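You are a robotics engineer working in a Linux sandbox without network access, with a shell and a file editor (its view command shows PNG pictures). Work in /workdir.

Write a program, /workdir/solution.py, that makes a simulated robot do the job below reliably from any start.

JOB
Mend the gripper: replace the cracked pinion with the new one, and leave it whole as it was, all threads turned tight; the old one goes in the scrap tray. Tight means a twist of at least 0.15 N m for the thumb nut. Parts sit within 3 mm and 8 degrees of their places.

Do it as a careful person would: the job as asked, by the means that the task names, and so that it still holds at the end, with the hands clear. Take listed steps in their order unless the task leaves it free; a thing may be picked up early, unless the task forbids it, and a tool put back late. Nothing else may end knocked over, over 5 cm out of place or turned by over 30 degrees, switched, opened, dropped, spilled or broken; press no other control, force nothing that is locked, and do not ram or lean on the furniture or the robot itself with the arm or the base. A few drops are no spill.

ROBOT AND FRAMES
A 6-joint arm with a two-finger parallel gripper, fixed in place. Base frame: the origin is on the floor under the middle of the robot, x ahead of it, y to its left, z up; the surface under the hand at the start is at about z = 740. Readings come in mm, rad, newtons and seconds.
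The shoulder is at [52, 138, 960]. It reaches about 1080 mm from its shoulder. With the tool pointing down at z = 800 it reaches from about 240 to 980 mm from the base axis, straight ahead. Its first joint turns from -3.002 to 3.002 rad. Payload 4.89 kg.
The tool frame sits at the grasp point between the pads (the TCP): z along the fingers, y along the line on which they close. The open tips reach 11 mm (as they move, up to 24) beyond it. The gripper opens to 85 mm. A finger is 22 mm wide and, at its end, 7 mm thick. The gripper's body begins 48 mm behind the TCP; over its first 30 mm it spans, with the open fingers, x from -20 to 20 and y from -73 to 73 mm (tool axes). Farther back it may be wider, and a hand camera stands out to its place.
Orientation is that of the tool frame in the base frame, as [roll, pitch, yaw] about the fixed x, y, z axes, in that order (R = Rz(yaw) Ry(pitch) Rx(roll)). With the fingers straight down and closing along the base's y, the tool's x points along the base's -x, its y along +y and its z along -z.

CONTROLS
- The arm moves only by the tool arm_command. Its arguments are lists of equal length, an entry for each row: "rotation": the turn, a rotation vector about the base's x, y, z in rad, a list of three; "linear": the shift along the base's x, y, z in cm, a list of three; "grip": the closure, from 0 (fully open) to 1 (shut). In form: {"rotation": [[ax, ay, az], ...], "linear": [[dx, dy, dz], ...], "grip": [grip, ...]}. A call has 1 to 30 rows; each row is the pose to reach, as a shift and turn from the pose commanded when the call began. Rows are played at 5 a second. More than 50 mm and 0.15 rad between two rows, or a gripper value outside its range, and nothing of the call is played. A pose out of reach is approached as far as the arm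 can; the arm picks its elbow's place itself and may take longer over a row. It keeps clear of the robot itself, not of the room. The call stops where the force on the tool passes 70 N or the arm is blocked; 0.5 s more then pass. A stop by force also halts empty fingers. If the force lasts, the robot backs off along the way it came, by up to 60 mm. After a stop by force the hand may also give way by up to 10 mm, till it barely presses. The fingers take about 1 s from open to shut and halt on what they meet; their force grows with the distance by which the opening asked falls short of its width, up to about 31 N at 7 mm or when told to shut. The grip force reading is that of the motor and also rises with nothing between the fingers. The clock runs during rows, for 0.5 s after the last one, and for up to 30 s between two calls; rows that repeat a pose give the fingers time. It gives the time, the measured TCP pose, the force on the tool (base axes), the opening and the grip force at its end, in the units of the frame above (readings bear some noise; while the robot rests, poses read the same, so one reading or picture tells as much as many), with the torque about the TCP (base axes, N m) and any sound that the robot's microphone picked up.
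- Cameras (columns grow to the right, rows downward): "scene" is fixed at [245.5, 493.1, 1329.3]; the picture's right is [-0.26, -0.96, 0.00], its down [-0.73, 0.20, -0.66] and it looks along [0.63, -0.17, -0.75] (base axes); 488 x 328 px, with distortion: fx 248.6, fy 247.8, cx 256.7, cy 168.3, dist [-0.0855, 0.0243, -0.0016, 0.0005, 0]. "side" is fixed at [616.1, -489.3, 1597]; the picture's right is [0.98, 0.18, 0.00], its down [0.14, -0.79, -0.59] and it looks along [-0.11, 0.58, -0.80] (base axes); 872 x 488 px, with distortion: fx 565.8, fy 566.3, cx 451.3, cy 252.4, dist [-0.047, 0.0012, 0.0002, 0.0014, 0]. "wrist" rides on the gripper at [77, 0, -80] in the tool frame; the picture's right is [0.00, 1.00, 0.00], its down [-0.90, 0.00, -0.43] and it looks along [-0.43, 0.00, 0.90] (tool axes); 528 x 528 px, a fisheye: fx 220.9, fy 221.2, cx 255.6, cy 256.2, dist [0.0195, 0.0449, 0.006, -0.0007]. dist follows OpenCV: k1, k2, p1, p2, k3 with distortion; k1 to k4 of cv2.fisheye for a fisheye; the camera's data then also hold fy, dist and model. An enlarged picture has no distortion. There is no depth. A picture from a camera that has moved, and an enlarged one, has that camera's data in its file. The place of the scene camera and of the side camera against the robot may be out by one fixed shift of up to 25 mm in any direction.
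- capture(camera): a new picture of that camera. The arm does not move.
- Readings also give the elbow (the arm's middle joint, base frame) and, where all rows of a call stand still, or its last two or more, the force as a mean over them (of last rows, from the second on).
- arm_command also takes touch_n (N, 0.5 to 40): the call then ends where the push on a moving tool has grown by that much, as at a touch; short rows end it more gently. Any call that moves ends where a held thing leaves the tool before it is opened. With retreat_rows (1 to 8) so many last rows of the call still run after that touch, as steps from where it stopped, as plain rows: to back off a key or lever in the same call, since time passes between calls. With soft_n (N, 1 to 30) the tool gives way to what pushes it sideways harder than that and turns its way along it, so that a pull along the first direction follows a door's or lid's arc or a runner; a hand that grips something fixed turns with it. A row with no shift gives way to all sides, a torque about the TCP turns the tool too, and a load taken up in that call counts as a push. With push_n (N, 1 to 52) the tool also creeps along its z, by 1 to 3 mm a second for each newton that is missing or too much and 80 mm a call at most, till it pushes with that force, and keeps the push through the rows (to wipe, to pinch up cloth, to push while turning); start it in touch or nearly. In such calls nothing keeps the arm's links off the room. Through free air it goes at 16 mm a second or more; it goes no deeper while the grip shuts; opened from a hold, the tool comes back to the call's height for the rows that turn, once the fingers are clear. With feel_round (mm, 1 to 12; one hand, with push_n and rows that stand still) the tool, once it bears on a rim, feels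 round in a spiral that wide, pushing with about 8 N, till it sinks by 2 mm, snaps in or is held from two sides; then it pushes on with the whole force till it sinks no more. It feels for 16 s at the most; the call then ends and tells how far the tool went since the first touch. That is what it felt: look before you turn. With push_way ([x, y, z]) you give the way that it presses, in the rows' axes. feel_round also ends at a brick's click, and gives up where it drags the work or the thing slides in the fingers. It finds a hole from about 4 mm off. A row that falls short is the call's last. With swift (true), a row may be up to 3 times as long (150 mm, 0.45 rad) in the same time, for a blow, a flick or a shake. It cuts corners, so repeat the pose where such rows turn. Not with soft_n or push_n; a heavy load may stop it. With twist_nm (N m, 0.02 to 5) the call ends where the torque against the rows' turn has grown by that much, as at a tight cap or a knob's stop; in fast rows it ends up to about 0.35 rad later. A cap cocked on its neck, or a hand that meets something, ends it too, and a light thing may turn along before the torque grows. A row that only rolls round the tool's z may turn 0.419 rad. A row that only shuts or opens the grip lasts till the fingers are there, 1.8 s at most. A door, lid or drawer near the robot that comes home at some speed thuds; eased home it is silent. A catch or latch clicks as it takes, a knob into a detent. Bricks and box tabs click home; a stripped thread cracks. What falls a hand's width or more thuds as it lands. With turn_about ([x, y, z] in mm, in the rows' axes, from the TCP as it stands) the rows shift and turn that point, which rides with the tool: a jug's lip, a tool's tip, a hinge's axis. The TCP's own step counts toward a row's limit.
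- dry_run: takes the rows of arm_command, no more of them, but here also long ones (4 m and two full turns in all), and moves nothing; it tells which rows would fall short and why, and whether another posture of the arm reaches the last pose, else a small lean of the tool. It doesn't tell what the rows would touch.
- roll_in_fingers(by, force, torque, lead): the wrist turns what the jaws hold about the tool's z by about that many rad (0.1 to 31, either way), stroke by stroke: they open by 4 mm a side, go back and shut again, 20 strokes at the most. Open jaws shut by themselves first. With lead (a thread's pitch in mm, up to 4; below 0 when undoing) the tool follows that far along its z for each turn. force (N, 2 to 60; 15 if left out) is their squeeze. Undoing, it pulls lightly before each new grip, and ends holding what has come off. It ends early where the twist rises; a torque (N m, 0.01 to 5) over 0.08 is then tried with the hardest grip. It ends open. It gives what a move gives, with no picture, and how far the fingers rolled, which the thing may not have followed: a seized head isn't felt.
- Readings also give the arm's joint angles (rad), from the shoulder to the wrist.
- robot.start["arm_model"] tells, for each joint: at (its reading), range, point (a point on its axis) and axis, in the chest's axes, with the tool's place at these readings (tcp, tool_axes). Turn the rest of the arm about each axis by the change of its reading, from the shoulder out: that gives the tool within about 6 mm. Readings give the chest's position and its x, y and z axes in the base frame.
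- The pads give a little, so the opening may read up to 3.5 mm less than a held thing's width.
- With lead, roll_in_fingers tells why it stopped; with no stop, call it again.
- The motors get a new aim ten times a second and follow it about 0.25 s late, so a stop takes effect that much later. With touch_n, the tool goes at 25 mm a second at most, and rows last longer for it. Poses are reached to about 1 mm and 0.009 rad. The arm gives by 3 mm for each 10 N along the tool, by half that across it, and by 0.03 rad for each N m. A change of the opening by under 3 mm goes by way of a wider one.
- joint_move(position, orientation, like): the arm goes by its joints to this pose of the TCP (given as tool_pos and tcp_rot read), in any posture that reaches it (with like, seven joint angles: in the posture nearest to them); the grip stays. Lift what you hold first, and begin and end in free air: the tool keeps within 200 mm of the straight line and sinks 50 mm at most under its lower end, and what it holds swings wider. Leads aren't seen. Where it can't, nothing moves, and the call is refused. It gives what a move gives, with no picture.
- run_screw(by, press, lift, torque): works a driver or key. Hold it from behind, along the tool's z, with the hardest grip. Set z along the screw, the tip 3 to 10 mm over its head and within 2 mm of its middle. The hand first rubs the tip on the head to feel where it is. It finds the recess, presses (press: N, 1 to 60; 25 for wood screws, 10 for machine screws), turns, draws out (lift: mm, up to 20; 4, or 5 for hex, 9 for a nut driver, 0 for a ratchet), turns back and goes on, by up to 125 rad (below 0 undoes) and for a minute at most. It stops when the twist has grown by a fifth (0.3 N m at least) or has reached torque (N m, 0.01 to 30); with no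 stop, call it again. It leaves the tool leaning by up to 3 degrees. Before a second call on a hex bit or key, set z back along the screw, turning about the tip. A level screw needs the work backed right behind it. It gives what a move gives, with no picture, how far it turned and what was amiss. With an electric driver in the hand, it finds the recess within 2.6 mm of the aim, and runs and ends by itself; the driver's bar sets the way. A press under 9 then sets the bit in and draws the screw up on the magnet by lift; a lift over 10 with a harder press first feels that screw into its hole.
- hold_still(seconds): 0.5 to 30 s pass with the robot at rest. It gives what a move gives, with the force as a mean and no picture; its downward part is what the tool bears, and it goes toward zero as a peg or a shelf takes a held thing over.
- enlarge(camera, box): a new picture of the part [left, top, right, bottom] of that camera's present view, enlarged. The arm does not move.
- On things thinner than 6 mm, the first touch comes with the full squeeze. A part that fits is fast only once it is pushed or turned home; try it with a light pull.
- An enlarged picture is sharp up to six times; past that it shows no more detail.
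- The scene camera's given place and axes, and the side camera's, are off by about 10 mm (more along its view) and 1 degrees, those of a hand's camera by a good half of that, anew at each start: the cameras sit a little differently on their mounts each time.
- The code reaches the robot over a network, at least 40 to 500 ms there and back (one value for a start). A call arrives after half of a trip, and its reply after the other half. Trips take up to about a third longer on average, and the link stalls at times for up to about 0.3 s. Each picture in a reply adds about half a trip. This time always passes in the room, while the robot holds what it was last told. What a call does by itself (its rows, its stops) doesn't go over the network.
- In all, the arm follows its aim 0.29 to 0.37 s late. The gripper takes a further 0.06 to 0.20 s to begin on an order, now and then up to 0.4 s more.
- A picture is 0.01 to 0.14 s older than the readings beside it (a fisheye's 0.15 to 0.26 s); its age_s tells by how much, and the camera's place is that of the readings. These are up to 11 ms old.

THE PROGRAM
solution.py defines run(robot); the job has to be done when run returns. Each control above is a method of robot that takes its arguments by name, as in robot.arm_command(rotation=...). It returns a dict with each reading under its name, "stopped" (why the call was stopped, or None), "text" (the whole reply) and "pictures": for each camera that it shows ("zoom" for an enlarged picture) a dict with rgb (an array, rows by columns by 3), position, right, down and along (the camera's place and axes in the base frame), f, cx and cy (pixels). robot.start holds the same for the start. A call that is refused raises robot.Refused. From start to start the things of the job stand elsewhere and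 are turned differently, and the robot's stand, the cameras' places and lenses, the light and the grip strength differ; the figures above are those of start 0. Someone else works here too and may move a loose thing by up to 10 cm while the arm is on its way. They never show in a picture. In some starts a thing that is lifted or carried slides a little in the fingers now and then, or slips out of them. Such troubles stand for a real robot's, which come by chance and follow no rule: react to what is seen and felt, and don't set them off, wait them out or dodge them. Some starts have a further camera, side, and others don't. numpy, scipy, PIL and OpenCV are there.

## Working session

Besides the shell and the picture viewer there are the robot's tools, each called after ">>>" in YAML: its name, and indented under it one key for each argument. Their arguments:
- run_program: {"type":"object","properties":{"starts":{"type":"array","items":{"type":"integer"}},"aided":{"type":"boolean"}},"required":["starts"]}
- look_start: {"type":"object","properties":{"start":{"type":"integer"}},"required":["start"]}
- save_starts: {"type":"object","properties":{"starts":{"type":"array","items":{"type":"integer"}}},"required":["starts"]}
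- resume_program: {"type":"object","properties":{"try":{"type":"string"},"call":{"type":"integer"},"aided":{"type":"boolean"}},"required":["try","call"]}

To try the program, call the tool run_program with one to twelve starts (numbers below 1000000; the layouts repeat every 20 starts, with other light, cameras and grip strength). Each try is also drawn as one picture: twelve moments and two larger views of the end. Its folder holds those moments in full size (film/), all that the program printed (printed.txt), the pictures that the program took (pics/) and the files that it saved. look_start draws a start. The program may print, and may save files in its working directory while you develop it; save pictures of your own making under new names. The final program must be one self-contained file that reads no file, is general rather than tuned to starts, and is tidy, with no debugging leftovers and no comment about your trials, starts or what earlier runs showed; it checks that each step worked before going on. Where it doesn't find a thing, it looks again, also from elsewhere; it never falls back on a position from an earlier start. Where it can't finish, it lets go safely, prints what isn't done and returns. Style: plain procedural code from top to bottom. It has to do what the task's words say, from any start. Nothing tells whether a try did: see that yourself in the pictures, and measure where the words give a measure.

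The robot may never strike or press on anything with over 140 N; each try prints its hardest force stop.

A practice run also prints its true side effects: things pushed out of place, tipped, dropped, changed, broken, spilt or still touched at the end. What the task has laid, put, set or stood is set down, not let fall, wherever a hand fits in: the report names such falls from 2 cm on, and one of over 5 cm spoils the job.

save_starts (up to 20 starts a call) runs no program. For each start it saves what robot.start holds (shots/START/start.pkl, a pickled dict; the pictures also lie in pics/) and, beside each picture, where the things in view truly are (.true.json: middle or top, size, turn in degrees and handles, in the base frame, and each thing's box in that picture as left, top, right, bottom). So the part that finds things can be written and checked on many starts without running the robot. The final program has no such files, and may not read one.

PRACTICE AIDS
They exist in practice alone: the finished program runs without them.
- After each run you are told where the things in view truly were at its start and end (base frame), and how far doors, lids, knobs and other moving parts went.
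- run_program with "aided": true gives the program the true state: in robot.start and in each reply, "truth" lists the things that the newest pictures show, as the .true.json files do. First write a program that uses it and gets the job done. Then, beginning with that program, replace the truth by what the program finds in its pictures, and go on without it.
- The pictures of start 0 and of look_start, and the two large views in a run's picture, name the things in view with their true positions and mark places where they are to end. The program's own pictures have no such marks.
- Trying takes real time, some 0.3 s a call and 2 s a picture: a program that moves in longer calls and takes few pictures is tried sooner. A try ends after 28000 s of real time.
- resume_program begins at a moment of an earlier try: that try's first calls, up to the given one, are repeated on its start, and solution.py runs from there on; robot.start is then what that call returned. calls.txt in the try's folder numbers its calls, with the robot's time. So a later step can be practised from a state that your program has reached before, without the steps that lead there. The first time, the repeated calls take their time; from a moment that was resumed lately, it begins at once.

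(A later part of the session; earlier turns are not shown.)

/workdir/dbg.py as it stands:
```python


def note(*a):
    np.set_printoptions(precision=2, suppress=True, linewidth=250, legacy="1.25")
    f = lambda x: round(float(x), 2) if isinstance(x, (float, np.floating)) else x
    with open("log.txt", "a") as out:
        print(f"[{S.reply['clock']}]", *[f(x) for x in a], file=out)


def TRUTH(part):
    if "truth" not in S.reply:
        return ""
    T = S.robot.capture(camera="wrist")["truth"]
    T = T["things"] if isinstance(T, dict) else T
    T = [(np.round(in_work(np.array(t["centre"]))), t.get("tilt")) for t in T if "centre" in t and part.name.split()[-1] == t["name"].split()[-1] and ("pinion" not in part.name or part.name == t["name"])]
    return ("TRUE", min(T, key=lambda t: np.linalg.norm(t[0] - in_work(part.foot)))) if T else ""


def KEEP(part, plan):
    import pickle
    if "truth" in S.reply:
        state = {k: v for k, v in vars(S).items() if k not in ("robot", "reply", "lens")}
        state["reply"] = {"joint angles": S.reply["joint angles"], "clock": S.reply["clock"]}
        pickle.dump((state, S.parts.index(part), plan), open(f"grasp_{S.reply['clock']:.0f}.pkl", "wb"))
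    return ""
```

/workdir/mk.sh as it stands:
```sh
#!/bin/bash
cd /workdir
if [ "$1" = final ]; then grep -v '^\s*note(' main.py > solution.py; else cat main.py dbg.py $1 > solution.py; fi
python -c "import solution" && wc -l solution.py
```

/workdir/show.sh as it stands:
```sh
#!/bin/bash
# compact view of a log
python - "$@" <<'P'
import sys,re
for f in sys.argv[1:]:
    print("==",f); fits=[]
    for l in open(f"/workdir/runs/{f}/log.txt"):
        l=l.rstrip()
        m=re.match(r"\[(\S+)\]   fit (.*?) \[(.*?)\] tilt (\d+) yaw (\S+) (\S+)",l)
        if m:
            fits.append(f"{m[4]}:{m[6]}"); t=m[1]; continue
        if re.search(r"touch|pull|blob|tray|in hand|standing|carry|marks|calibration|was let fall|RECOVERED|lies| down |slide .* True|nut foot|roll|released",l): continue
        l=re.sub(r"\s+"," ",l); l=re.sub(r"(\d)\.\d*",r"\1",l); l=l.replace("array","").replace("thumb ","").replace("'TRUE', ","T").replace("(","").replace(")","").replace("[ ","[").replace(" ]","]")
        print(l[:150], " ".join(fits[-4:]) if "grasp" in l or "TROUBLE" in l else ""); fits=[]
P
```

>>> run_program:
  starts: [19,44,45,46,47,48,49,50,51,52,53,54]

```text
start 19: the program ran to its end; ended at 981 s after 541 calls; force stops 0; side effects: none; picture: runs/031_start19/film.png
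truly, at the start (base frame, mm): gripper jaw middle [517.0, 262.0, 815.0], turned -45.0 degrees; gripper jaw middle [558.0, 247.0, 815.0], turned 135.0 degrees; new pinion middle [407.0, 345.0, 752.0], turned -39.0 degrees; bearing bridge middle [537.0, 254.0, 832.0], turned -45.0 degrees; thumb nut middle [501.0, 218.0, 835.0], turned -45.0 degrees; thumb nut middle [574.0, 291.0, 835.0], turned -45.0 degrees; cracked pinion middle [537.0, 254.0, 797.0], turned -45.0 degrees; scrap top [785.0, 7.0, 744.0], turned -48.0 degrees; leaflet middle [823.0, 345.0, 873.0], turned -34.0 degrees; scrap tray middle [785.0, 7.0, 755.0], turned -48.0 degrees
truly, at the end (base frame, mm): gripper jaw middle [517.0, 262.0, 815.0], turned -45.0 degrees; gripper jaw middle [558.0, 247.0, 815.0], turned 135.0 degrees; new pinion middle [538.0, 255.0, 797.0], turned -45.0 degrees; bearing bridge middle [537.0, 255.0, 832.0], turned -45.0 degrees; thumb nut middle [501.0, 218.0, 835.0], turned -160.0 degrees; thumb nut middle [574.0, 291.0, 835.0], turned -156.0 degrees; cracked pinion middle [786.0, 6.0, 756.0], turned 0.0 degrees; scrap top [785.0, 7.0, 744.0], turned -48.0 degrees; scrap tray middle [785.0, 7.0, 755.0], turned -48.0 degrees; leaflet middle [823.0, 345.0, 873.0], turned -34.0 degrees
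Trying again, as the near thumb nut slipped out of the fingers.
Done: the new pinion is in, both nuts are tight and the cracked pinion lies in the tray.

start 44: the program ran to its end; ended at 1001 s after 566 calls; force stops 0; side effects: none; picture: runs/031_start44/film.png
truly, at the start (base frame, mm): gripper jaw middle [729.0, 191.0, 815.0], turned -45.0 degrees; gripper jaw middle [770.0, 177.0, 815.0], turned 135.0 degrees; new pinion middle [706.0, 378.0, 752.0], turned -166.0 degrees; bearing bridge middle [750.0, 184.0, 832.0], turned -45.0 degrees; thumb nut middle [713.0, 147.0, 835.0], turned -45.0 degrees; thumb nut middle [786.0, 221.0, 835.0], turned -45.0 degrees; cracked pinion middle [750.0, 184.0, 797.0], turned -45.0 degrees; scrap top [997.0, -64.0, 744.0], turned -48.0 degrees
truly, at the end (base frame, mm): gripper jaw middle [729.0, 191.0, 815.0], turned -45.0 degrees; gripper jaw middle [770.0, 177.0, 815.0], turned 135.0 degrees; new pinion middle [749.0, 184.0, 797.0], turned -135.0 degrees; bearing bridge middle [749.0, 184.0, 832.0], turned -45.0 degrees; thumb nut middle [713.0, 147.0, 835.0], turned -160.0 degrees; thumb nut middle [786.0, 221.0, 835.0], turned -158.0 degrees; cracked pinion middle [975.0, -56.0, 756.0], turned -4.0 degrees; scrap top [998.0, -64.0, 744.0], turned -48.0 degrees; scrap tray middle [998.0, -64.0, 755.0], turned -48.0 degrees
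Done: the new pinion is in, both nuts are tight and the cracked pinion lies in the tray.

start 45: the program ran to its end; ended at 841 s after 547 calls; force stops 0; side effects: none; picture: runs/031_start45/film.png
truly, at the start (base frame, mm): gripper jaw middle [587.0, 120.0, 815.0], turned -45.0 degrees; gripper jaw middle [629.0, 106.0, 815.0], turned 135.0 degrees; new pinion middle [483.0, 241.0, 752.0], turned -6.0 degrees; bearing bridge middle [608.0, 113.0, 832.0], turned -45.0 degrees; thumb nut middle [571.0, 76.0, 835.0], turned -45.0 degrees; thumb nut middle [645.0, 150.0, 835.0], turned -45.0 degrees; cracked pinion middle [608.0, 113.0, 797.0], turned -45.0 degrees; scrap top [856.0, -135.0, 744.0], turned -48.0 degrees; scrap tray middle [856.0, -135.0, 755.0], turned -48.0 degrees
truly, at the end (base frame, mm): gripper jaw middle [587.0, 120.0, 815.0], turned -45.0 degrees; gripper jaw middle [629.0, 106.0, 815.0], turned 135.0 degrees; new pinion middle [608.0, 113.0, 797.0], turned -45.0 degrees; bearing bridge middle [608.0, 113.0, 832.0], turned -45.0 degrees; thumb nut middle [571.0, 76.0, 835.0], turned -154.0 degrees; thumb nut middle [645.0, 150.0, 835.0], turned -160.0 degrees; cracked pinion middle [856.0, -136.0, 756.0], turned 0.0 degrees; scrap top [856.0, -135.0, 744.0], turned -48.0 degrees; scrap tray middle [856.0, -135.0, 755.0], turned -48.0 degrees; leaflet middle [910.0, 303.0, 873.0], turned -60.0 degrees
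Done: the new pinion is in, both nuts are tight and the cracked pinion lies in the tray.

start 46: the program ran to its end; ended at 1034 s after 553 calls; force stops 0; side effects: none; picture: runs/031_start46/film.png
truly, at the start (base frame, mm): gripper jaw middle [658.0, 120.0, 815.0], turned -45.0 degrees; gripper jaw middle [700.0, 106.0, 815.0], turned 135.0 degrees; new pinion middle [572.0, 357.0, 752.0], turned 92.0 degrees; bearing bridge middle [679.0, 113.0, 832.0], turned -45.0 degrees; thumb nut middle [642.0, 76.0, 835.0], turned -45.0 degrees; thumb nut middle [716.0, 150.0, 835.0], turned -45.0 degrees; cracked pinion middle [679.0, 113.0, 797.0], turned -45.0 degrees; scrap top [926.0, -135.0, 744.0], turned -48.0 degrees; leaflet middle [934.0, 212.0, 873.0], turned -63.0 degrees
truly, at the end (base frame, mm): gripper jaw middle [658.0, 120.0, 815.0], turned -45.0 degrees; gripper jaw middle [700.0, 106.0, 815.0], turned 135.0 degrees; new pinion middle [679.0, 113.0, 797.0], turned 135.0 degrees; bearing bridge middle [679.0, 113.0, 832.0], turned -45.0 degrees; thumb nut middle [642.0, 76.0, 835.0], turned -162.0 degrees; thumb nut middle [716.0, 150.0, 835.0], turned -161.0 degrees; cracked pinion middle [927.0, -134.0, 756.0], turned 0.0 degrees; scrap top [926.0, -135.0, 744.0], turned -48.0 degrees; scrap tray middle [926.0, -135.0, 755.0], turned -48.0 degrees; leaflet middle [934.0, 212.0, 873.0], turned -63.0 degrees
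Done: the new pinion is in, both nuts are tight and the cracked pinion lies in the tray.

start 47: the program ran to its end; ended at 1067 s after 557 calls; force stops 0; side effects: none; picture: runs/031_start47/film.png
truly, at the start (base frame, mm): gripper jaw middle [481.0, 227.0, 815.0], turned -45.0 degrees; gripper jaw middle [523.0, 212.0, 815.0], turned 135.0 degrees; new pinion middle [359.0, 393.0, 752.0], turned 44.0 degrees; bearing bridge middle [502.0, 219.0, 832.0], turned -45.0 degrees; thumb nut middle [465.0, 182.0, 835.0], turned -45.0 degrees; thumb nut middle [539.0, 256.0, 835.0], turned -45.0 degrees; cracked pinion middle [502.0, 219.0, 797.0], turned -45.0 degrees; scrap top [750.0, -28.0, 744.0], turned -48.0 degrees; leaflet middle [663.0, 427.0, 873.0], turned -40.0 degrees
truly, at the end (base frame, mm): gripper jaw middle [481.0, 227.0, 815.0], turned -45.0 degrees; gripper jaw middle [523.0, 212.0, 815.0], turned 135.0 degrees; new pinion middle [502.0, 219.0, 797.0], turned 45.0 degrees; bearing bridge middle [502.0, 219.0, 832.0], turned -45.0 degrees; thumb nut middle [465.0, 182.0, 835.0], turned -156.0 degrees; thumb nut middle [539.0, 256.0, 835.0], turned -162.0 degrees; cracked pinion middle [750.0, -28.0, 756.0], turned 0.0 degrees; scrap top [750.0, -28.0, 744.0], turned -48.0 degrees; scrap tray middle [750.0, -28.0, 755.0], turned -48.0 degrees
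Done: the new pinion is in, both nuts are tight and the cracked pinion lies in the tray.

start 48: the program ran to its end; ended at 1090 s after 613 calls; force stops 0; side effects: none; picture: runs/031_start48/film.png
truly, at the start (base frame, mm): gripper jaw middle [658.0, 191.0, 815.0], turned -45.0 degrees; gripper jaw middle [700.0, 176.0, 815.0], turned 135.0 degrees; new pinion middle [588.0, 328.0, 752.0], turned 129.0 degrees; bearing bridge middle [679.0, 184.0, 832.0], turned -45.0 degrees; thumb nut middle [642.0, 147.0, 835.0], turned -45.0 degrees; thumb nut middle [716.0, 220.0, 835.0], turned -45.0 degrees; cracked pinion middle [679.0, 184.0, 797.0], turned -45.0 degrees; scrap top [926.0, -64.0, 744.0], turned -48.0 degrees
truly, at the end (base frame, mm): gripper jaw middle [658.0, 191.0, 815.0], turned -45.0 degrees; gripper jaw middle [700.0, 176.0, 815.0], turned 135.0 degrees; new pinion middle [679.0, 184.0, 797.0], turned 135.0 degrees; bearing bridge middle [679.0, 183.0, 832.0], turned -45.0 degrees; thumb nut middle [642.0, 147.0, 835.0], turned -156.0 degrees; thumb nut middle [716.0, 220.0, 835.0], turned -159.0 degrees; cracked pinion middle [927.0, -65.0, 756.0], turned 0.0 degrees; scrap top [926.0, -64.0, 744.0], turned -48.0 degrees; scrap tray middle [926.0, -64.0, 755.0], turned -48.0 degrees
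Trying again, as the new pinion is not between the fingers.
Done: the new pinion is in, both nuts are tight and the cracked pinion lies in the tray.

start 49: the program ran to its end; ended at 900 s after 555 calls; force stops 0; side effects: none; picture: runs/031_start49/film.png
truly, at the start (base frame, mm): gripper jaw middle [517.0, 120.0, 815.0], turned -45.0 degrees; gripper jaw middle [558.0, 106.0, 815.0], turned 135.0 degrees; new pinion middle [294.0, 365.0, 752.0], turned 48.0 degrees; bearing bridge middle [537.0, 113.0, 832.0], turned -45.0 degrees; thumb nut middle [501.0, 76.0, 835.0], turned -45.0 degrees; thumb nut middle [574.0, 150.0, 835.0], turned -45.0 degrees; cracked pinion middle [537.0, 113.0, 797.0], turned -45.0 degrees; scrap top [785.0, -134.0, 744.0], turned -48.0 degrees; leaflet middle [748.0, 247.0, 873.0], turned -59.0 degrees
truly, at the end (base frame, mm): gripper jaw middle [517.0, 120.0, 815.0], turned -45.0 degrees; gripper jaw middle [558.0, 106.0, 815.0], turned 135.0 degrees; new pinion middle [537.0, 113.0, 797.0], turned 45.0 degrees; bearing bridge middle [538.0, 113.0, 832.0], turned -45.0 degrees; thumb nut middle [501.0, 76.0, 835.0], turned -161.0 degrees; thumb nut middle [574.0, 150.0, 835.0], turned -160.0 degrees; cracked pinion middle [786.0, -134.0, 756.0], turned -5.0 degrees; scrap top [785.0, -134.0, 744.0], turned -48.0 degrees; scrap tray middle [785.0, -134.0, 755.0], turned -48.0 degrees; leaflet middle [748.0, 247.0, 873.0], turned -59.0 degrees
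Done: the new pinion is in, both nuts are tight and the cracked pinion lies in the tray.

start 50: the program ran to its end; ended at 1018 s after 560 calls; force stops 0; side effects: none; picture: runs/031_start50/film.png
truly, at the start (base frame, mm): gripper jaw middle [623.0, 156.0, 815.0], turned -45.0 degrees; gripper jaw middle [664.0, 141.0, 815.0], turned 135.0 degrees; new pinion middle [451.0, 224.0, 752.0], turned 21.0 degrees; bearing bridge middle [643.0, 148.0, 832.0], turned -45.0 degrees; thumb nut middle [607.0, 112.0, 835.0], turned -45.0 degrees; thumb nut middle [680.0, 185.0, 835.0], turned -45.0 degrees; cracked pinion middle [643.0, 148.0, 797.0], turned -45.0 degrees; scrap top [891.0, -99.0, 744.0], turned -48.0 degrees
truly, at the end (base frame, mm): gripper jaw middle [623.0, 156.0, 815.0], turned -45.0 degrees; gripper jaw middle [664.0, 141.0, 815.0], turned 135.0 degrees; new pinion middle [644.0, 148.0, 797.0], turned 45.0 degrees; bearing bridge middle [644.0, 149.0, 832.0], turned -45.0 degrees; thumb nut middle [607.0, 112.0, 835.0], turned -157.0 degrees; thumb nut middle [680.0, 185.0, 835.0], turned -159.0 degrees; cracked pinion middle [891.0, -101.0, 756.0], turned 0.0 degrees; scrap top [891.0, -99.0, 744.0], turned -48.0 degrees; scrap tray middle [891.0, -99.0, 755.0], turned -48.0 degrees; leaflet middle [918.0, 268.0, 873.0], turned -53.0 degrees
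Done: the new pinion is in, both nuts are tight and the cracked pinion lies in the tray.

start 51: the program ran to its end; ended at 1091 s after 686 calls; force stops 0; side effects: none; picture: runs/031_start51/film.png
truly, at the start (base frame, mm): gripper jaw middle [587.0, 262.0, 815.0], turned -45.0 degrees; gripper jaw middle [629.0, 247.0, 815.0], turned 135.0 degrees; new pinion middle [393.0, 393.0, 752.0], turned -33.0 degrees; bearing bridge middle [608.0, 254.0, 832.0], turned -45.0 degrees; thumb nut middle [571.0, 218.0, 835.0], turned -45.0 degrees; thumb nut middle [645.0, 291.0, 835.0], turned -45.0 degrees; cracked pinion middle [608.0, 254.0, 797.0], turned -45.0 degrees; scrap top [856.0, 7.0, 744.0], turned -48.0 degrees
truly, at the end (base frame, mm): gripper jaw middle [587.0, 262.0, 815.0], turned -45.0 degrees; gripper jaw middle [629.0, 247.0, 815.0], turned 135.0 degrees; new pinion middle [608.0, 255.0, 797.0], turned -46.0 degrees; bearing bridge middle [608.0, 255.0, 832.0], turned -45.0 degrees; thumb nut middle [571.0, 218.0, 835.0], turned -160.0 degrees; thumb nut middle [645.0, 291.0, 835.0], turned -161.0 degrees; cracked pinion middle [858.0, 7.0, 756.0], turned 0.0 degrees; scrap top [856.0, 7.0, 744.0], turned -48.0 degrees; scrap tray middle [856.0, 7.0, 755.0], turned -48.0 degrees; leaflet middle [860.0, 371.0, 873.0], turned -30.0 degrees
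Trying again, as the spacer bush is not between the fingers.
Trying again, as the spacer bush slipped out of the fingers.
Trying again, as the spacer bush slipped out of the fingers.
Done: the new pinion is in, both nuts are tight and the cracked pinion lies in the tray.

start 52: the program ran to its end; ended at 852 s after 527 calls; force stops 0; side effects: none; picture: runs/031_start52/film.png
truly, at the start (base frame, mm): gripper jaw middle [552.0, 227.0, 815.0], turned -45.0 degrees; gripper jaw middle [594.0, 212.0, 815.0], turned 135.0 degrees; new pinion middle [405.0, 274.0, 752.0], turned 146.0 degrees; bearing bridge middle [573.0, 219.0, 832.0], turned -45.0 degrees; thumb nut middle [536.0, 182.0, 835.0], turned -45.0 degrees; thumb nut middle [610.0, 256.0, 835.0], turned -45.0 degrees; cracked pinion middle [573.0, 219.0, 797.0], turned -45.0 degrees; scrap top [820.0, -28.0, 744.0], turned -48.0 degrees; scrap tray middle [820.0, -28.0, 755.0], turned -48.0 degrees
truly, at the end (base frame, mm): gripper jaw middle [552.0, 227.0, 815.0], turned -45.0 degrees; gripper jaw middle [594.0, 212.0, 815.0], turned 135.0 degrees; new pinion middle [572.0, 219.0, 797.0], turned 135.0 degrees; bearing bridge middle [573.0, 219.0, 832.0], turned -45.0 degrees; thumb nut middle [536.0, 182.0, 835.0], turned -162.0 degrees; thumb nut middle [610.0, 256.0, 835.0], turned -156.0 degrees; cracked pinion middle [821.0, -29.0, 756.0], turned 0.0 degrees; scrap top [820.0, -28.0, 744.0], turned -48.0 degrees; scrap tray middle [820.0, -28.0, 755.0], turned -48.0 degrees; leaflet middle [882.0, 383.0, 873.0], turned -32.0 degrees
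Done: the new pinion is in, both nuts are tight and the cracked pinion lies in the tray.

start 53: the program ran to its end; ended at 972 s after 549 calls; force stops 0; side effects: none; picture: runs/031_start53/film.png
truly, at the start (base frame, mm): gripper jaw middle [552.0, 226.0, 815.0], turned -45.0 degrees; gripper jaw middle [594.0, 212.0, 815.0], turned 135.0 degrees; new pinion middle [477.0, 334.0, 752.0], turned -176.0 degrees; bearing bridge middle [573.0, 219.0, 832.0], turned -45.0 degrees; thumb nut middle [536.0, 182.0, 835.0], turned -45.0 degrees; thumb nut middle [610.0, 256.0, 835.0], turned -45.0 degrees; cracked pinion middle [573.0, 219.0, 797.0], turned -45.0 degrees; scrap top [820.0, -28.0, 744.0], turned -48.0 degrees
truly, at the end (base frame, mm): gripper jaw middle [552.0, 226.0, 815.0], turned -45.0 degrees; gripper jaw middle [594.0, 212.0, 815.0], turned 135.0 degrees; new pinion middle [573.0, 219.0, 797.0], turned -136.0 degrees; bearing bridge middle [573.0, 220.0, 832.0], turned -45.0 degrees; thumb nut middle [536.0, 182.0, 835.0], turned -160.0 degrees; thumb nut middle [610.0, 256.0, 835.0], turned -159.0 degrees; cracked pinion middle [821.0, -28.0, 756.0], turned 0.0 degrees; scrap top [820.0, -28.0, 744.0], turned -48.0 degrees; scrap tray middle [820.0, -28.0, 755.0], turned -48.0 degrees
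Done: the new pinion is in, both nuts are tight and the cracked pinion lies in the tray.

start 54: the program ran to its end; ended at 1024 s after 575 calls; force stops 0; side effects: none; picture: runs/031_start54/film.png
truly, at the start (base frame, mm): gripper jaw middle [481.0, 156.0, 815.0], turned -45.0 degrees; gripper jaw middle [523.0, 141.0, 815.0], turned 135.0 degrees; new pinion middle [308.0, 147.0, 752.0], turned -93.0 degrees; bearing bridge middle [502.0, 148.0, 832.0], turned -45.0 degrees; thumb nut middle [465.0, 112.0, 835.0], turned -45.0 degrees; thumb nut middle [539.0, 185.0, 835.0], turned -45.0 degrees; cracked pinion middle [502.0, 148.0, 797.0], turned -45.0 degrees; scrap top [750.0, -99.0, 744.0], turned -48.0 degrees; leaflet middle [715.0, 341.0, 873.0], turned -30.0 degrees
truly, at the end (base frame, mm): gripper jaw middle [481.0, 156.0, 815.0], turned -45.0 degrees; gripper jaw middle [523.0, 141.0, 815.0], turned 135.0 degrees; new pinion middle [502.0, 148.0, 797.0], turned -134.0 degrees; bearing bridge middle [502.0, 149.0, 832.0], turned -45.0 degrees; thumb nut middle [465.0, 112.0, 835.0], turned -161.0 degrees; thumb nut middle [539.0, 185.0, 835.0], turned 70.0 degrees; cracked pinion middle [751.0, -100.0, 756.0], turned 0.0 degrees; scrap top [750.0, -99.0, 744.0], turned -48.0 degrees; scrap tray middle [750.0, -99.0, 755.0], turned -48.0 degrees
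Done: the new pinion is in, both nuts are tight and the cracked pinion lies in the tray.
```

```bash
cd /workdir && ./show.sh 031_start19 031_start48 031_start51 031_start54; grep -E "roll|nut foot|slide .*nut" runs/031_start54/log.txt; grep -E "roll|nut foot|slide .*nut" runs/031_start53/log.txt; grep -n -B12 -A3 "missed" runs/031_start48/log.txt | cut -c1-200;  grep -n -B12 -A3 "missed" runs/031_start51/log.txt | cut -c1-200
```

```text
== 031_start19
[55] grasp new pinion [-156 -28 -0] 0 [50, 0 , 0], 0, 10 0:0.68
[171] TROUBLE the near nut slipped out of the fingers [0 -129 63] 
[176] stop stopped in row 1: the held thing left the tool; the commanded pose is now the measured one [-0 -129 63] 0 [] 
[195] grasp near nut [-0 -126 0] 0 [90, 0, 0], 0, 10 0:0.62 40:0.34 90:0.21 180:0.36
[767] stop stopped in row 10: the torque grew by the amount asked; the commanded pose is now the measured one [0 -51 115] 26 [] 
[934] stop stopped in row 10: the torque grew by the amount asked; the commanded pose is now the measured one [0 51 114] 25 [] 
== 031_start48
[56] grasp new pinion [-166 37 -0] 0 [39, 0 , 0], 0, 10 0:0.68
[533] missed 0 
[534] TROUBLE the new pinion is not between the fingers [-166 37 37] 
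[553] grasp new pinion [-98 55 -0] 0 [125, 0 , 0], 0, 10 0:0.7
[598] grasp new pinion [-116 97 -0] 0 [35, 0 , 0], 0, 10 0:0.72
[887] stop stopped in row 10: the torque grew by the amount asked; the commanded pose is now the measured one [1 -52 114] 25 [] 
[1043] stop stopped in row 10: the torque grew by the amount asked; the commanded pose is now the measured one [0 51 114] 26 [] 
== 031_start51
[52] grasp new pinion [-250 -55 0] 0 [57, 0 , 0], 0, 10 0:0.68
[565] missed 0 
[567] TROUBLE the spacer bush is not between the fingers [153 -119 26] 
[582] grasp spacer bush [72 -124 -0] 0 [45, 0, 0], 0, 10 0:0.64 90:0.28
[603] stop stopped in row 10: the held thing left the tool; the commanded pose is now the measured one [38 -86 82] 0 [] 
[603] TROUBLE the spacer bush slipped out of the fingers [38 -86 82] 
[622] grasp spacer bush [65 -117 -0] 0 [45, 0, 0], 0, 10 0:0.64 90:0.29
[643] stop stopped in row 13: the held thing left the tool; the commanded pose is now the measured one [31 -56 118] 0 [] 
[643] TROUBLE the spacer bush slipped out of the fingers [31 -56 118] 
[662] grasp spacer bush [51 -112 -0] 0 [75, 0, 0], 0, 10 0:0.65 90:0.29
[887] stop stopped in row 10: the torque grew by the amount asked; the commanded pose is now the measured one [-0 -51 115] 25 [] 
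[1028] stop stopped in row 10: the torque grew by the amount asked; the commanded pose is now the measured one [-0 51 115] 26 [] 
== 031_start54
[57] grasp new pinion [-136 -138 0] 0 [86, 0 , 0], 0, 10 0:0.66
[820] stop stopped in row 10: the torque grew by the amount asked; the commanded pose is now the measured one [-0 -51 115] 26 [] 
[974] stop stopped in row 10: the torque grew by the amount asked; the commanded pose is now the measured one [0 51 114] 25 [] 
[726.1] slide near thumb nut True [ -0.03 -52.03  94.42] [-0.5, 0.1, 1.3]
[826.1] nut foot [ -0.16 -52.38  88.45]
[843.2] roll 0.25 0.99 the twist at the wrist rose to the torque asked for
[881.1] slide far thumb nut True [-0.19 52.32 93.76] [0.7, 0.2, 0.0]
[980.4] nut foot [ 0.02 52.2  87.73]
[997.6] roll 0.25 0.93 the twist at the wrist rose to the torque asked for
[677.4] slide near thumb nut True [  0.21 -52.07  94.34] [0.4, 0.5, -0.2]
[775.8] nut foot [  0.29 -52.28  88.12]
[793.9] roll 0.25 0.98 the twist at the wrist rose to the torque asked for
[830.6] slide far thumb nut True [-0.14 51.93 94.36] [-0.6, -0.2, 0.3]
[928.3] nut foot [ 0.06 51.71 88.07]
[946.8] roll 0.25 0.98 the twist at the wrist rose to the torque asked for
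40-[460.5] tray [350.88   0.08  -0.53] (110.89948272705078, 130.5224609375) 41.99
41-[479.0] standing cracked pinion [0.83 0.32 0.  ] 45.25 0.43 bias [ 0.28  0.   -0.4 ] foot [-0.52  0.38 45.  ]
42-[483.5] carry cracked pinion 41 [[-1, 0, 101], [28, 65, 111], [85, 86, 36], [159, 86, 36], [225, 80, 36], [288, 40, 36], [351, 0, 36]]
43-[493.6] in hand cracked pinion [-0.1  -0.01  0.03] 45.15 0.49 | [-0.03 -0.01  0.09] [-0.32 45.18] 0.49
44-[498.4] touch [350.65  -0.94  39.27] [0.0, 0.6, -0.3]
45-[499.6] touch [351.57  -1.01  39.47] [0.3, 0.0, 0.9]
46-[499.6] down cracked pinion [351.21  -0.29   3.93]
47-[506.3] tray [351.43   0.19  -0.53] (110.58739471435547, 130.36398315429688) 42.27
48-[509.7] tray [350.59  -0.01  -0.53] (110.6021728515625, 130.07647705078125) 41.99
49-[509.7] in tray 0.7
50-[514.5] marks [[-0.2530996313004721], [-0.31942283207576594], [-0.2741598037972679], [-0.34927506385965046]]
51-[518.7]   fit new pinion [-166.44   37.12   -0.  ] tilt 0 yaw 39 0.56 [-0.02  0.  ]
52:[533.1] missed 0.3
53-[534.8] TROUBLE the new pinion is not between the fingers [-166.44   37.12   37.  ]
54-[540.0]   blob [-96.51  56.01  -0.  ] 0.83 -0.01
55-[546.0]   fit new pinion [-98.12  55.89  -0.  ] tilt 0 yaw 35 0.7 [-0.05 -0.  ]
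74-[535.8] touch [ -0.39  -0.23 102.37] [0.3, -1.1, 0.6]
75-[536.8] touch [ -0.67  -0.23 100.97] [1.5, -3.6, -1.9]
76-[538.3] touch [-0.39 -0.37 92.67] [0.3, -1.4, -1.3]
77-[539.8] touch [-0.6  -0.3  85.97] [0.0, -3.4, -2.3]
78-[541.0] touch [-0.81 -0.23 84.87] [0.1, -3.4, -1.5]
79-[542.0] touch [-0.81 -0.51 83.67] [1.6, -3.6, -1.4]
80-[543.2] touch [-0.74 -0.44 82.37] [1.7, -3.1, -1.9]
81-[544.3] touch [-0.6  -0.3  81.67] [1.0, -2.9, -1.1]
82-[545.4] touch [-0.74 -0.16 81.17] [0.8, -3.6, -0.4]
83-[546.5] touch [-0.74 -0.16 81.07] [0.9, -3.3, 0.4]
84-[546.5] slide new pinion True [-0.19  0.06 44.75] [0.9, -3.3, 0.4]
85-[552.5]   fit spacer bush [ 153.32 -119.88    0.  ] tilt 0 yaw 90 0.67 [0.73 1.48]
86:[565.8] missed 0.1
87-[567.2] TROUBLE the spacer bush is not between the fingers [ 153.32 -119.88   26.  ]
88-[571.3]   blob [356.26 -43.97   0.  ] 2.45 1.49
89-[571.3]   blob [364.36  65.92  -0.  ] 0.53 0.87
```

```bash
cd /workdir && cp main.py main_031.py && ./mk.sh exp_small.py
```

```text
1380 solution.py
```

>>> run_program:
  starts: [0,1,2,3,15,16,17,18]
  aided: true

```text
start 0: the program ran to its end; ended at 861 s after 520 calls; force stops 0; side effects: none; picture: runs/032_start0/film.png
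truly, at the start (base frame, mm): gripper jaw middle [552.0, 156.0, 815.0], turned -45.0 degrees; gripper jaw middle [594.0, 141.0, 815.0], turned 135.0 degrees; new pinion middle [323.0, 320.0, 752.0], turned -69.0 degrees; bearing bridge middle [573.0, 148.0, 832.0], turned -45.0 degrees; thumb nut middle [536.0, 112.0, 835.0], turned -45.0 degrees; thumb nut middle [610.0, 185.0, 835.0], turned -45.0 degrees; cracked pinion middle [573.0, 148.0, 797.0], turned -45.0 degrees; scrap top [820.0, -99.0, 744.0], turned -48.0 degrees; leaflet middle [798.0, 355.0, 873.0], turned -63.0 degrees
truly, at the end (base frame, mm): gripper jaw middle [552.0, 156.0, 815.0], turned -45.0 degrees; gripper jaw middle [594.0, 141.0, 815.0], turned 135.0 degrees; new pinion middle [323.0, 320.0, 752.0], turned -69.0 degrees; shaft bearing middle [308.0, 247.0, 744.0], turned -133.0 degrees; bearing bridge middle [712.0, -12.0, 750.0], turned -45.0 degrees; thumb nut middle [481.0, 58.0, 747.0], turned -142.0 degrees; thumb nut middle [363.0, 260.0, 747.0], turned -81.0 degrees; cracked pinion middle [573.0, 148.0, 797.0], turned -45.0 degrees; scrap top [820.0, -99.0, 744.0], turned -48.0 degrees; scrap tray middle [820.0, -99.0, 755.0], turned -48.0 degrees; leaflet middle [798.0, 355.0, 873.0], turned -63.0 degrees
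Trying again, as the far thumb nut was let fall.
Trying again, as the bearing was let fall.
Trying again, as the bearing was let fall.
Trying again, as the bearing was let fall.
Trying again, as the spacer bush was let fall.
Stopped, as the spacer bush was not found. Not done: drop; take off the spacer bush; put the cracked pinion in the scrap tray; set the jaws to their marks; fit the new pinion; fit the spacer bush; fit the bearing; fit the bearing bridge; screw the near thumb nut on tight; screw the far thumb nut on tight; check the work.

start 1: the program ran to its end; ended at 1491 s after 850 calls; force stops 0; side effects: none; picture: runs/032_start1/film.png
truly, at the start (base frame, mm): gripper jaw middle [517.0, 262.0, 815.0], turned -45.0 degrees; gripper jaw middle [558.0, 247.0, 815.0], turned 135.0 degrees; new pinion middle [484.0, 447.0, 752.0], turned -109.0 degrees; bearing bridge middle [537.0, 254.0, 832.0], turned -45.0 degrees; thumb nut middle [501.0, 218.0, 835.0], turned -45.0 degrees; thumb nut middle [574.0, 291.0, 835.0], turned -45.0 degrees; cracked pinion middle [537.0, 254.0, 797.0], turned -45.0 degrees; scrap top [785.0, 7.0, 744.0], turned -48.0 degrees; scrap tray middle [785.0, 7.0, 755.0], turned -48.0 degrees
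truly, at the end (base frame, mm): gripper jaw middle [517.0, 262.0, 815.0], turned -45.0 degrees; gripper jaw middle [558.0, 247.0, 815.0], turned 135.0 degrees; new pinion middle [538.0, 254.0, 797.0], turned -135.0 degrees; bearing bridge middle [538.0, 255.0, 832.0], turned -45.0 degrees; thumb nut middle [501.0, 218.0, 835.0], turned -163.0 degrees; thumb nut middle [574.0, 291.0, 835.0], turned 89.0 degrees; cracked pinion middle [787.0, 8.0, 756.0], turned 0.0 degrees; scrap top [785.0, 7.0, 744.0], turned -48.0 degrees; scrap tray middle [785.0, 7.0, 755.0], turned -48.0 degrees; leaflet middle [755.0, 418.0, 873.0], turned -40.0 degrees
Trying again, as the far thumb nut was let fall.
Trying again, as the bearing was let fall.
Trying again, as the bearing was let fall.
Trying again, as the bearing was let fall.
Trying again, as the spacer bush was let fall.
Trying again, as the bearing bridge is not between the fingers.
Done: the new pinion is in, both nuts are tight and the cracked pinion lies in the tray.

start 2: the program ran to its end; ended at 1326 s after 784 calls; force stops 0; side effects: none; picture: runs/032_start2/film.png
truly, at the start (base frame, mm): gripper jaw middle [623.0, 156.0, 815.0], turned -45.0 degrees; gripper jaw middle [664.0, 141.0, 815.0], turned 135.0 degrees; new pinion middle [416.0, 362.0, 752.0], turned -157.0 degrees; bearing bridge middle [643.0, 148.0, 832.0], turned -45.0 degrees; thumb nut middle [607.0, 112.0, 835.0], turned -45.0 degrees; thumb nut middle [680.0, 185.0, 835.0], turned -45.0 degrees; cracked pinion middle [643.0, 148.0, 797.0], turned -45.0 degrees; scrap top [891.0, -99.0, 744.0], turned -48.0 degrees
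truly, at the end (base frame, mm): gripper jaw middle [623.0, 156.0, 815.0], turned -45.0 degrees; gripper jaw middle [664.0, 141.0, 815.0], turned 135.0 degrees; new pinion middle [643.0, 148.0, 797.0], turned -135.0 degrees; bearing bridge middle [643.0, 148.0, 832.0], turned -45.0 degrees; thumb nut middle [607.0, 112.0, 835.0], turned -160.0 degrees; thumb nut middle [680.0, 185.0, 835.0], turned -160.0 degrees; cracked pinion middle [891.0, -100.0, 756.0], turned 0.0 degrees; scrap top [891.0, -99.0, 744.0], turned -48.0 degrees; scrap tray middle [891.0, -99.0, 755.0], turned -48.0 degrees
Trying again, as the far thumb nut was let fall.
Trying again, as the bearing was let fall.
Trying again, as the bearing was let fall.
Trying again, as the bearing was let fall.
Trying again, as the spacer bush was let fall.
Done: the new pinion is in, both nuts are tight and the cracked pinion lies in the tray.

start 3: the program ran to its end; ended at 1324 s after 841 calls; force stops 0; side effects: none; picture: runs/032_start3/film.png
truly, at the start (base frame, mm): gripper jaw middle [658.0, 120.0, 815.0], turned -45.0 degrees; gripper jaw middle [700.0, 106.0, 815.0], turned 135.0 degrees; new pinion middle [386.0, 324.0, 752.0], turned 114.0 degrees; bearing bridge middle [679.0, 113.0, 832.0], turned -45.0 degrees; thumb nut middle [642.0, 76.0, 835.0], turned -45.0 degrees; thumb nut middle [716.0, 150.0, 835.0], turned -45.0 degrees; cracked pinion middle [679.0, 113.0, 797.0], turned -45.0 degrees; scrap top [926.0, -135.0, 744.0], turned -48.0 degrees
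truly, at the end (base frame, mm): gripper jaw middle [658.0, 120.0, 815.0], turned -45.0 degrees; gripper jaw middle [700.0, 106.0, 815.0], turned 135.0 degrees; new pinion middle [679.0, 113.0, 797.0], turned 135.0 degrees; bearing bridge middle [678.0, 113.0, 832.0], turned -45.0 degrees; thumb nut middle [642.0, 76.0, 835.0], turned -158.0 degrees; thumb nut middle [716.0, 150.0, 835.0], turned -157.0 degrees; cracked pinion middle [927.0, -136.0, 756.0], turned 0.0 degrees; scrap top [926.0, -135.0, 744.0], turned -48.0 degrees; scrap tray middle [926.0, -135.0, 755.0], turned -48.0 degrees
Trying again, as the far thumb nut was let fall.
Trying again, as the bearing was let fall.
Trying again, as the bearing was let fall.
Trying again, as the bearing was let fall.
Trying again, as the spacer bush was let fall.
Trying again, as the new pinion does not go onto its place.
Done: the new pinion is in, both nuts are tight and the cracked pinion lies in the tray.

start 15: the program ran to its end; ended at 1625 s after 932 calls; force stops 0; side effects: none; picture: runs/032_start15/film.png
truly, at the start (base frame, mm): gripper jaw middle [623.0, 227.0, 815.0], turned -45.0 degrees; gripper jaw middle [664.0, 212.0, 815.0], turned 135.0 degrees; new pinion middle [541.0, 382.0, 752.0], turned -56.0 degrees; bearing bridge middle [643.0, 219.0, 832.0], turned -45.0 degrees; thumb nut middle [607.0, 182.0, 835.0], turned -45.0 degrees; thumb nut middle [680.0, 256.0, 835.0], turned -45.0 degrees; cracked pinion middle [643.0, 219.0, 797.0], turned -45.0 degrees; scrap top [891.0, -28.0, 744.0], turned -48.0 degrees
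truly, at the end (base frame, mm): gripper jaw middle [623.0, 227.0, 815.0], turned -45.0 degrees; gripper jaw middle [664.0, 212.0, 815.0], turned 135.0 degrees; new pinion middle [643.0, 220.0, 797.0], turned -45.0 degrees; bearing bridge middle [643.0, 220.0, 832.0], turned -45.0 degrees; thumb nut middle [607.0, 182.0, 835.0], turned -161.0 degrees; thumb nut middle [680.0, 256.0, 835.0], turned 94.0 degrees; cracked pinion middle [892.0, -27.0, 756.0], turned 0.0 degrees; scrap top [891.0, -28.0, 744.0], turned -48.0 degrees; scrap tray middle [891.0, -28.0, 755.0], turned -48.0 degrees
Trying again, as the far thumb nut was let fall.
Trying again, as the bearing was let fall.
Trying again, as the bearing was let fall.
Trying again, as the bearing was let fall.
Trying again, as the spacer bush was let fall.
Done: the new pinion is in, both nuts are tight and the cracked pinion lies in the tray.

start 16: the program ran to its end; ended at 1337 s after 761 calls; force stops 1, the hardest at 70 N; side effects: none; picture: runs/032_start16/film.png
truly, at the start (base frame, mm): gripper jaw middle [587.0, 120.0, 815.0], turned -45.0 degrees; gripper jaw middle [629.0, 106.0, 815.0], turned 135.0 degrees; new pinion middle [636.0, 286.0, 752.0], turned 67.0 degrees; bearing bridge middle [608.0, 113.0, 832.0], turned -45.0 degrees; thumb nut middle [571.0, 76.0, 835.0], turned -45.0 degrees; thumb nut middle [645.0, 150.0, 835.0], turned -45.0 degrees; cracked pinion middle [608.0, 113.0, 797.0], turned -45.0 degrees; scrap top [856.0, -135.0, 744.0], turned -48.0 degrees; leaflet middle [923.0, 241.0, 873.0], turned -53.0 degrees
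truly, at the end (base frame, mm): gripper jaw middle [587.0, 120.0, 815.0], turned -45.0 degrees; gripper jaw middle [629.0, 106.0, 815.0], turned 135.0 degrees; new pinion middle [608.0, 113.0, 797.0], turned 45.0 degrees; bearing bridge middle [608.0, 113.0, 832.0], turned -45.0 degrees; thumb nut middle [571.0, 76.0, 835.0], turned -160.0 degrees; thumb nut middle [645.0, 150.0, 835.0], turned -156.0 degrees; cracked pinion middle [856.0, -134.0, 756.0], turned 0.0 degrees; scrap top [856.0, -135.0, 744.0], turned -48.0 degrees; scrap tray middle [856.0, -135.0, 755.0], turned -48.0 degrees; leaflet middle [923.0, 241.0, 873.0], turned -53.0 degrees
Trying again, as the far thumb nut was let fall.
Trying again, as the bearing was let fall.
Trying again, as the bearing was let fall.
Trying again, as the bearing was let fall.
Trying again, as the spacer bush slipped out of the fingers.
Trying again, as the spacer bush was let fall.
Trying again, as the spacer bush slipped out of the fingers.
Done: the new pinion is in, both nuts are tight and the cracked pinion lies in the tray.

start 17: the program ran to its end; ended at 1462 s after 865 calls; force stops 0; side effects: none; picture: runs/032_start17/film.png
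truly, at the start (base frame, mm): gripper jaw middle [587.0, 262.0, 815.0], turned -45.0 degrees; gripper jaw middle [629.0, 247.0, 815.0], turned 135.0 degrees; new pinion middle [545.0, 105.0, 752.0], turned -82.0 degrees; bearing bridge middle [608.0, 254.0, 832.0], turned -45.0 degrees; thumb nut middle [571.0, 218.0, 835.0], turned -45.0 degrees; thumb nut middle [645.0, 291.0, 835.0], turned -45.0 degrees; cracked pinion middle [608.0, 254.0, 797.0], turned -45.0 degrees; scrap top [856.0, 7.0, 744.0], turned -48.0 degrees
truly, at the end (base frame, mm): gripper jaw middle [587.0, 262.0, 815.0], turned -45.0 degrees; gripper jaw middle [629.0, 247.0, 815.0], turned 135.0 degrees; new pinion middle [608.0, 255.0, 797.0], turned -46.0 degrees; bearing bridge middle [608.0, 255.0, 832.0], turned -45.0 degrees; thumb nut middle [571.0, 218.0, 835.0], turned -160.0 degrees; thumb nut middle [645.0, 291.0, 835.0], turned -4.0 degrees; cracked pinion middle [857.0, 6.0, 756.0], turned 0.0 degrees; scrap top [856.0, 7.0, 744.0], turned -48.0 degrees; scrap tray middle [856.0, 7.0, 755.0], turned -48.0 degrees
Trying again, as the far thumb nut was let fall.
Trying again, as the bearing was let fall.
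Trying again, as the bearing was let fall.
Trying again, as the bearing was let fall.
Trying again, as the spacer bush is not between the fingers.
Trying again, as the spacer bush was let fall.
Done: the new pinion is in, both nuts are tight and the cracked pinion lies in the tray.

start 18: the program ran to its end; ended at 590 s after 366 calls; force stops 0; side effects: none; picture: runs/032_start18/film.png
truly, at the start (base frame, mm): gripper jaw middle [623.0, 297.0, 815.0], turned -45.0 degrees; gripper jaw middle [664.0, 282.0, 815.0], turned 135.0 degrees; new pinion middle [556.0, 401.0, 752.0], turned 85.0 degrees; bearing bridge middle [644.0, 290.0, 832.0], turned -45.0 degrees; thumb nut middle [607.0, 253.0, 835.0], turned -45.0 degrees; thumb nut middle [680.0, 327.0, 835.0], turned -45.0 degrees; cracked pinion middle [644.0, 290.0, 797.0], turned -45.0 degrees; scrap top [891.0, 42.0, 744.0], turned -48.0 degrees
truly, at the end (base frame, mm): gripper jaw middle [623.0, 297.0, 815.0], turned -45.0 degrees; gripper jaw middle [664.0, 282.0, 815.0], turned 135.0 degrees; new pinion middle [556.0, 401.0, 752.0], turned 85.0 degrees; spacer bush middle [644.0, 290.0, 815.0], turned -45.0 degrees; shaft bearing middle [664.0, 342.0, 752.0], turned -42.0 degrees; bearing bridge middle [783.0, 129.0, 750.0], turned -45.0 degrees; thumb nut middle [551.0, 196.0, 747.0], turned -144.0 degrees; thumb nut middle [435.0, 405.0, 747.0], turned 129.0 degrees; cracked pinion middle [644.0, 290.0, 797.0], turned -45.0 degrees; scrap top [891.0, 42.0, 744.0], turned -48.0 degrees; scrap tray middle [891.0, 42.0, 755.0], turned -48.0 degrees; leaflet middle [797.0, 492.0, 873.0], turned -47.0 degrees
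Trying again, as the far thumb nut was let fall.
Trying again, as the bearing was let fall.
Trying again, as the bearing was let fall.
Stopped, as the bearing was not found. Not done: drop; take off the bearing; drop; take off the bearing; take off the spacer bush; drop; take off the spacer bush; put the cracked pinion in the scrap tray; set the jaws to their marks; fit the new pinion; fit the spacer bush; fit the bearing; fit the bearing bridge; screw the near thumb nut on tight; screw the far thumb nut on tight; check the work.
```

```bash
cd /workdir && ./show.sh 032_start0 032_start18 032_start16 | cut -c1-220; grep -n -E "slide|TROUBLE|marks|in hand new|standing new" runs/032_start3/log.txt | cut -c1-200
```

```text
== 032_start0
[52] grasp new pinion [-298 -55 0] 0 [21, 0 , 0], 0, 10 T[-298, -55, 12], 0 0:0.67
[333] INJECT far nut [-9 61 111] 
[361] grasp far nut [-29 77 0] 0 [120, 11, 11], 0, 10 T[-30, 77, 7], 0 0:0.66 40:0.39 90:0.22 180:0.34
[416] grasp far nut [-226 -69 0] 0 [90, 0, 0], 0, 10 T[-227, -70, 7], 0 0:0.65 40:0.37 90:0.2 180:0.35
[510] INJECT bearing [-45 84 50] 
[538] grasp bearing [-49 82 -0] 0 [120, 0, 0], 0, 4 T[-50, 82, 4], 0 0:0.83 40:0.46 90:0.17
[559] INJECT bearing [-25 53 109] 
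[587] grasp bearing [-26 72 -0] 0 [90, 11, 11], 7, 4 T[-26, 72, 4], 180 0:0.85 40:0.48 90:0.21
[633] grasp bearing [-26 116 -0] 0 [60, 0, 0], 0, 10 T[-26, 117, 4], 180 0:0.83 40:0.55 90:0.18
[657] INJECT bearing [-2 11 101] 
[682] grasp bearing [-7 25 55] 0 [75, 0, 0], 4, 4 T[-7, 26, 59], 180 0:0.31 0:0.81 0:0.78
[739] grasp bearing [-257 -118 -0] 0 [45, 0, 0], 0, 10 T[-257, -118, 4], 180 0:0.83 40:0.46 90:0.16
[793] INJECT spacer bush [13 -31 93] 
[855] TROUBLE the spacer bush was not found [287 155 320] 0:0.2 0:0.3 0:0.43
== 032_start18
[50] grasp new pinion [-140 16 0] 0 [-4, 0 , 0], 0, 10 T[-141, 17, 12], 0 0:0.67
[312] INJECT far nut [-89 79 36] 
[339] grasp far nut [-104 78 0] 0 [90, 0, 0], 0, 10 T[-105, 78, 7], 0 0:0.63 40:0.36 90:0.23 180:0.34
[391] grasp far nut [-228 -66 0] 0 [90, 0, 0], 0, 10 T[-229, -66, 7], 0 0:0.63 40:0.36 90:0.2 180:0.34
[481] INJECT bearing [-73 81 35] 
[507] grasp bearing [-99 79 -0] 0 [75, 0, 0], 0, 10 T[-100, 79, 4], 0 0:0.8 40:0.43 90:0.18
[525] INJECT bearing [-17 36 111] 
[585] TROUBLE the bearing was not found [259 66 320] 0:0.28 0:0.32 0:0.37
== 032_start16
[51] grasp new pinion [-102 141 0] 0 [67, 0 , 0], 0, 10 T[-103, 142, 12], 0 0:0.7
[347] INJECT far nut [-141 72 35] 
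[377] grasp far nut [-174 69 0] 0 [90, 0, 0], 0, 10 T[-174, 69, 7], 0 0:0.6 40:0.34 90:0.21 180:0.33
[481] INJECT bearing [-135 -70 35] 
[510] grasp bearing [-139 -67 0] 0 [45, 0, 0], 0, 10 T[-139, -66, 4], 0 0:0.79 40:0.44 90:0.17
[536] INJECT bearing [-93 -74 36] 
[565] grasp bearing [-119 -68 0] 0 [45, 0, 0], 0, 10 T[-119, -68, 4], 0 0:0.79 40:0.45 90:0.18
[584] INJECT bearing [-101 -71 36] 
[613] grasp bearing [-118 -69 0] 0 [45, 0, 0], 0, 10 T[-119, -70, 4], 0 0:0.79 40:0.44 90:0.17
[639] stop stopped in row 25: the held thing left the tool; the commanded pose is now the measured one [152 -121 62] 0 [] 
[639] TROUBLE the spacer bush slipped out of the fingers [152 -121 62] 
[660] grasp spacer bush [128 -110 0] 0 [45, 0, 0], 0, 10 T[129, -112, 6], 0 0:0.66 90:0.28
[681] INJECT spacer bush [50 -88 36] 
[710] grasp spacer bush [92 -79 0] 90 [37, 0 , -44], -7, 4 T[93, -80, 9], 90 0:0.24 90:0.6
[731] stop stopped in row 1: the force on the tool passed its limit at 70 N the readings are from after the stop; the commanded pose is now the measur 
[731] TROUBLE the spacer bush slipped out of the fingers [87 -85 40] 
[752] grasp spacer bush [92 -80 0] 90 [37, -33 , 57], 0, 4 T[93, -80, 9], 90 0:0.24 90:0.6
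[814] grasp spacer bush [-225 -70 0] 0 [45, 0, 0], 0, 10 T[-226, -70, 6], 180 0:0.59 90:0.26
[1143] stop stopped in row 10: the torque grew by the amount asked; the commanded pose is now the measured one [-0 -51 115] 26 [] 
[1289] stop stopped in row 10: the torque grew by the amount asked; the commanded pose is now the measured one [0 52 115] 26 [] 
27:[324.2] TROUBLE the far thumb nut was let fall [-160.22   70.8    62.69]
51:[448.0] TROUBLE the bearing was let fall [-164.74  -35.55   61.19]
63:[497.5] TROUBLE the bearing was let fall [-30.46 -65.46  99.29]
82:[591.7] TROUBLE the bearing was let fall [ -9.46 -22.96 127.99]
99:[670.5] TROUBLE the spacer bush was let fall [ 105.52 -106.68   62.19]
115:[753.8] marks [[0.016094790852172025], [0.10370703733363484], [-0.003615246318140919], [0.07404927410404838]]
117:[772.4] standing new pinion [0.35 0.29 0.  ] 45.44 0.47 bias [ 1.3   0.   -1.65] foot [-356.12  -58.68    0.  ]
119:[783.3] in hand new pinion [ 0.28  0.15 -0.49] 45.58 0.51 | [-1.24  0.21  0.28] [ 2.66 45.9 ] 0.5
122:[792.2] slide new pinion True [ 0.03  0.22 66.32] [0.5, 1.2, 0.1]
123:[794.3] in hand new pinion [-0.08  0.05  0.21] 45.55 0.51 | [-2.09  0.03  1.23] [ 3.21 45.64] 0.5
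126:[801.3] slide new pinion True [-0.11  0.74 66.03] [0.1, -0.1, -0.5]
127:[803.5] in hand new pinion [ 0.02 -0.   -0.02] 45.51 0.51 | [-0.03 -0.06 -0.16] [ 0.4  45.38] 0.51
130:[811.5] slide new pinion True [ 0.51  1.05 90.72] [-0.3, 0.7, -0.3]
131:[813.1] in hand new pinion [ 0. -0.  0.] 45.51 0.51 | [-0.31 -0.05 -0.21] [ 1.42 45.47] 0.52
134:[818.8] slide new pinion True [-1.11 -0.18 91.02] [2.8, 0.0, 0.2]
135:[820.4] in hand new pinion [-0.04 -0.    0.04] 45.46 0.51 | [-1.15  0.04  0.83] [ 1.16 45.86] 0.5
138:[828.3] slide new pinion True [-0.5   0.69 66.06] [-0.4, -0.8, -0.8]
139:[830.4] in hand new pinion [ 0.02 -0.02 -0.02] 45.44 0.51 | [-2.07 -0.04  1.11] [ 3.2  45.53] 0.5
142:[838.1] slide new pinion True [ 0.83 -0.6  91.15] [-0.3, 0.8, 0.5]
143:[839.6] TROUBLE the new pinion does not go onto its place [ -0.06  -0.73 140.25]
152:[892.5] standing new pinion [-0.35  0.57  0.  ] 45.36 0.54 bias [ 1.15 -0.   -1.74] foot [-199.29  -76.99   -0.  ]
154:[903.4] in hand new pinion [ 0.22 -0.13 -0.35] 45.06 0.53 | [ 0.19 -0.1  -0.07] [-0.43 45.16] 0.53
157:[912.4] slide new pinion True [ 0.26  0.23 66.35] [0.4, 0.6, 0.0]
158:[914.6] in hand new pinion [ 0.01 -0.01  0.01] 44.83 0.53 | [ 0.06 -0.01  0.01] [-0.13 44.83] 0.53
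161:[924.8] slide new pinion True [ 0.13  0.23 44.67] [-0.4, -0.4, 0.2]
168:[957.5] slide spacer bush True [ 0.22  0.09 68.77] [0.5, -0.8, -0.5]
176:[990.4] slide bearing True [-0.09  0.62 80.66] [-0.7, -0.2, 0.4]
183:[1023.3] slide bearing bridge True [-0.54 -0.82 82.29] [0.0, -0.9, 0.6]
191:[1055.2] slide near thumb nut True [ -0.41 -51.98  94.22] [1.6, -0.5, -0.1]
203:[1193.0] slide far thumb nut True [-0.15 52.37 93.55] [1.2, -0.5, 0.3]
208:[1305.5] marks [[0.04641604446424452], [0.1245111776280794], [0.024198229234556834], [0.08559525737027229]]
```

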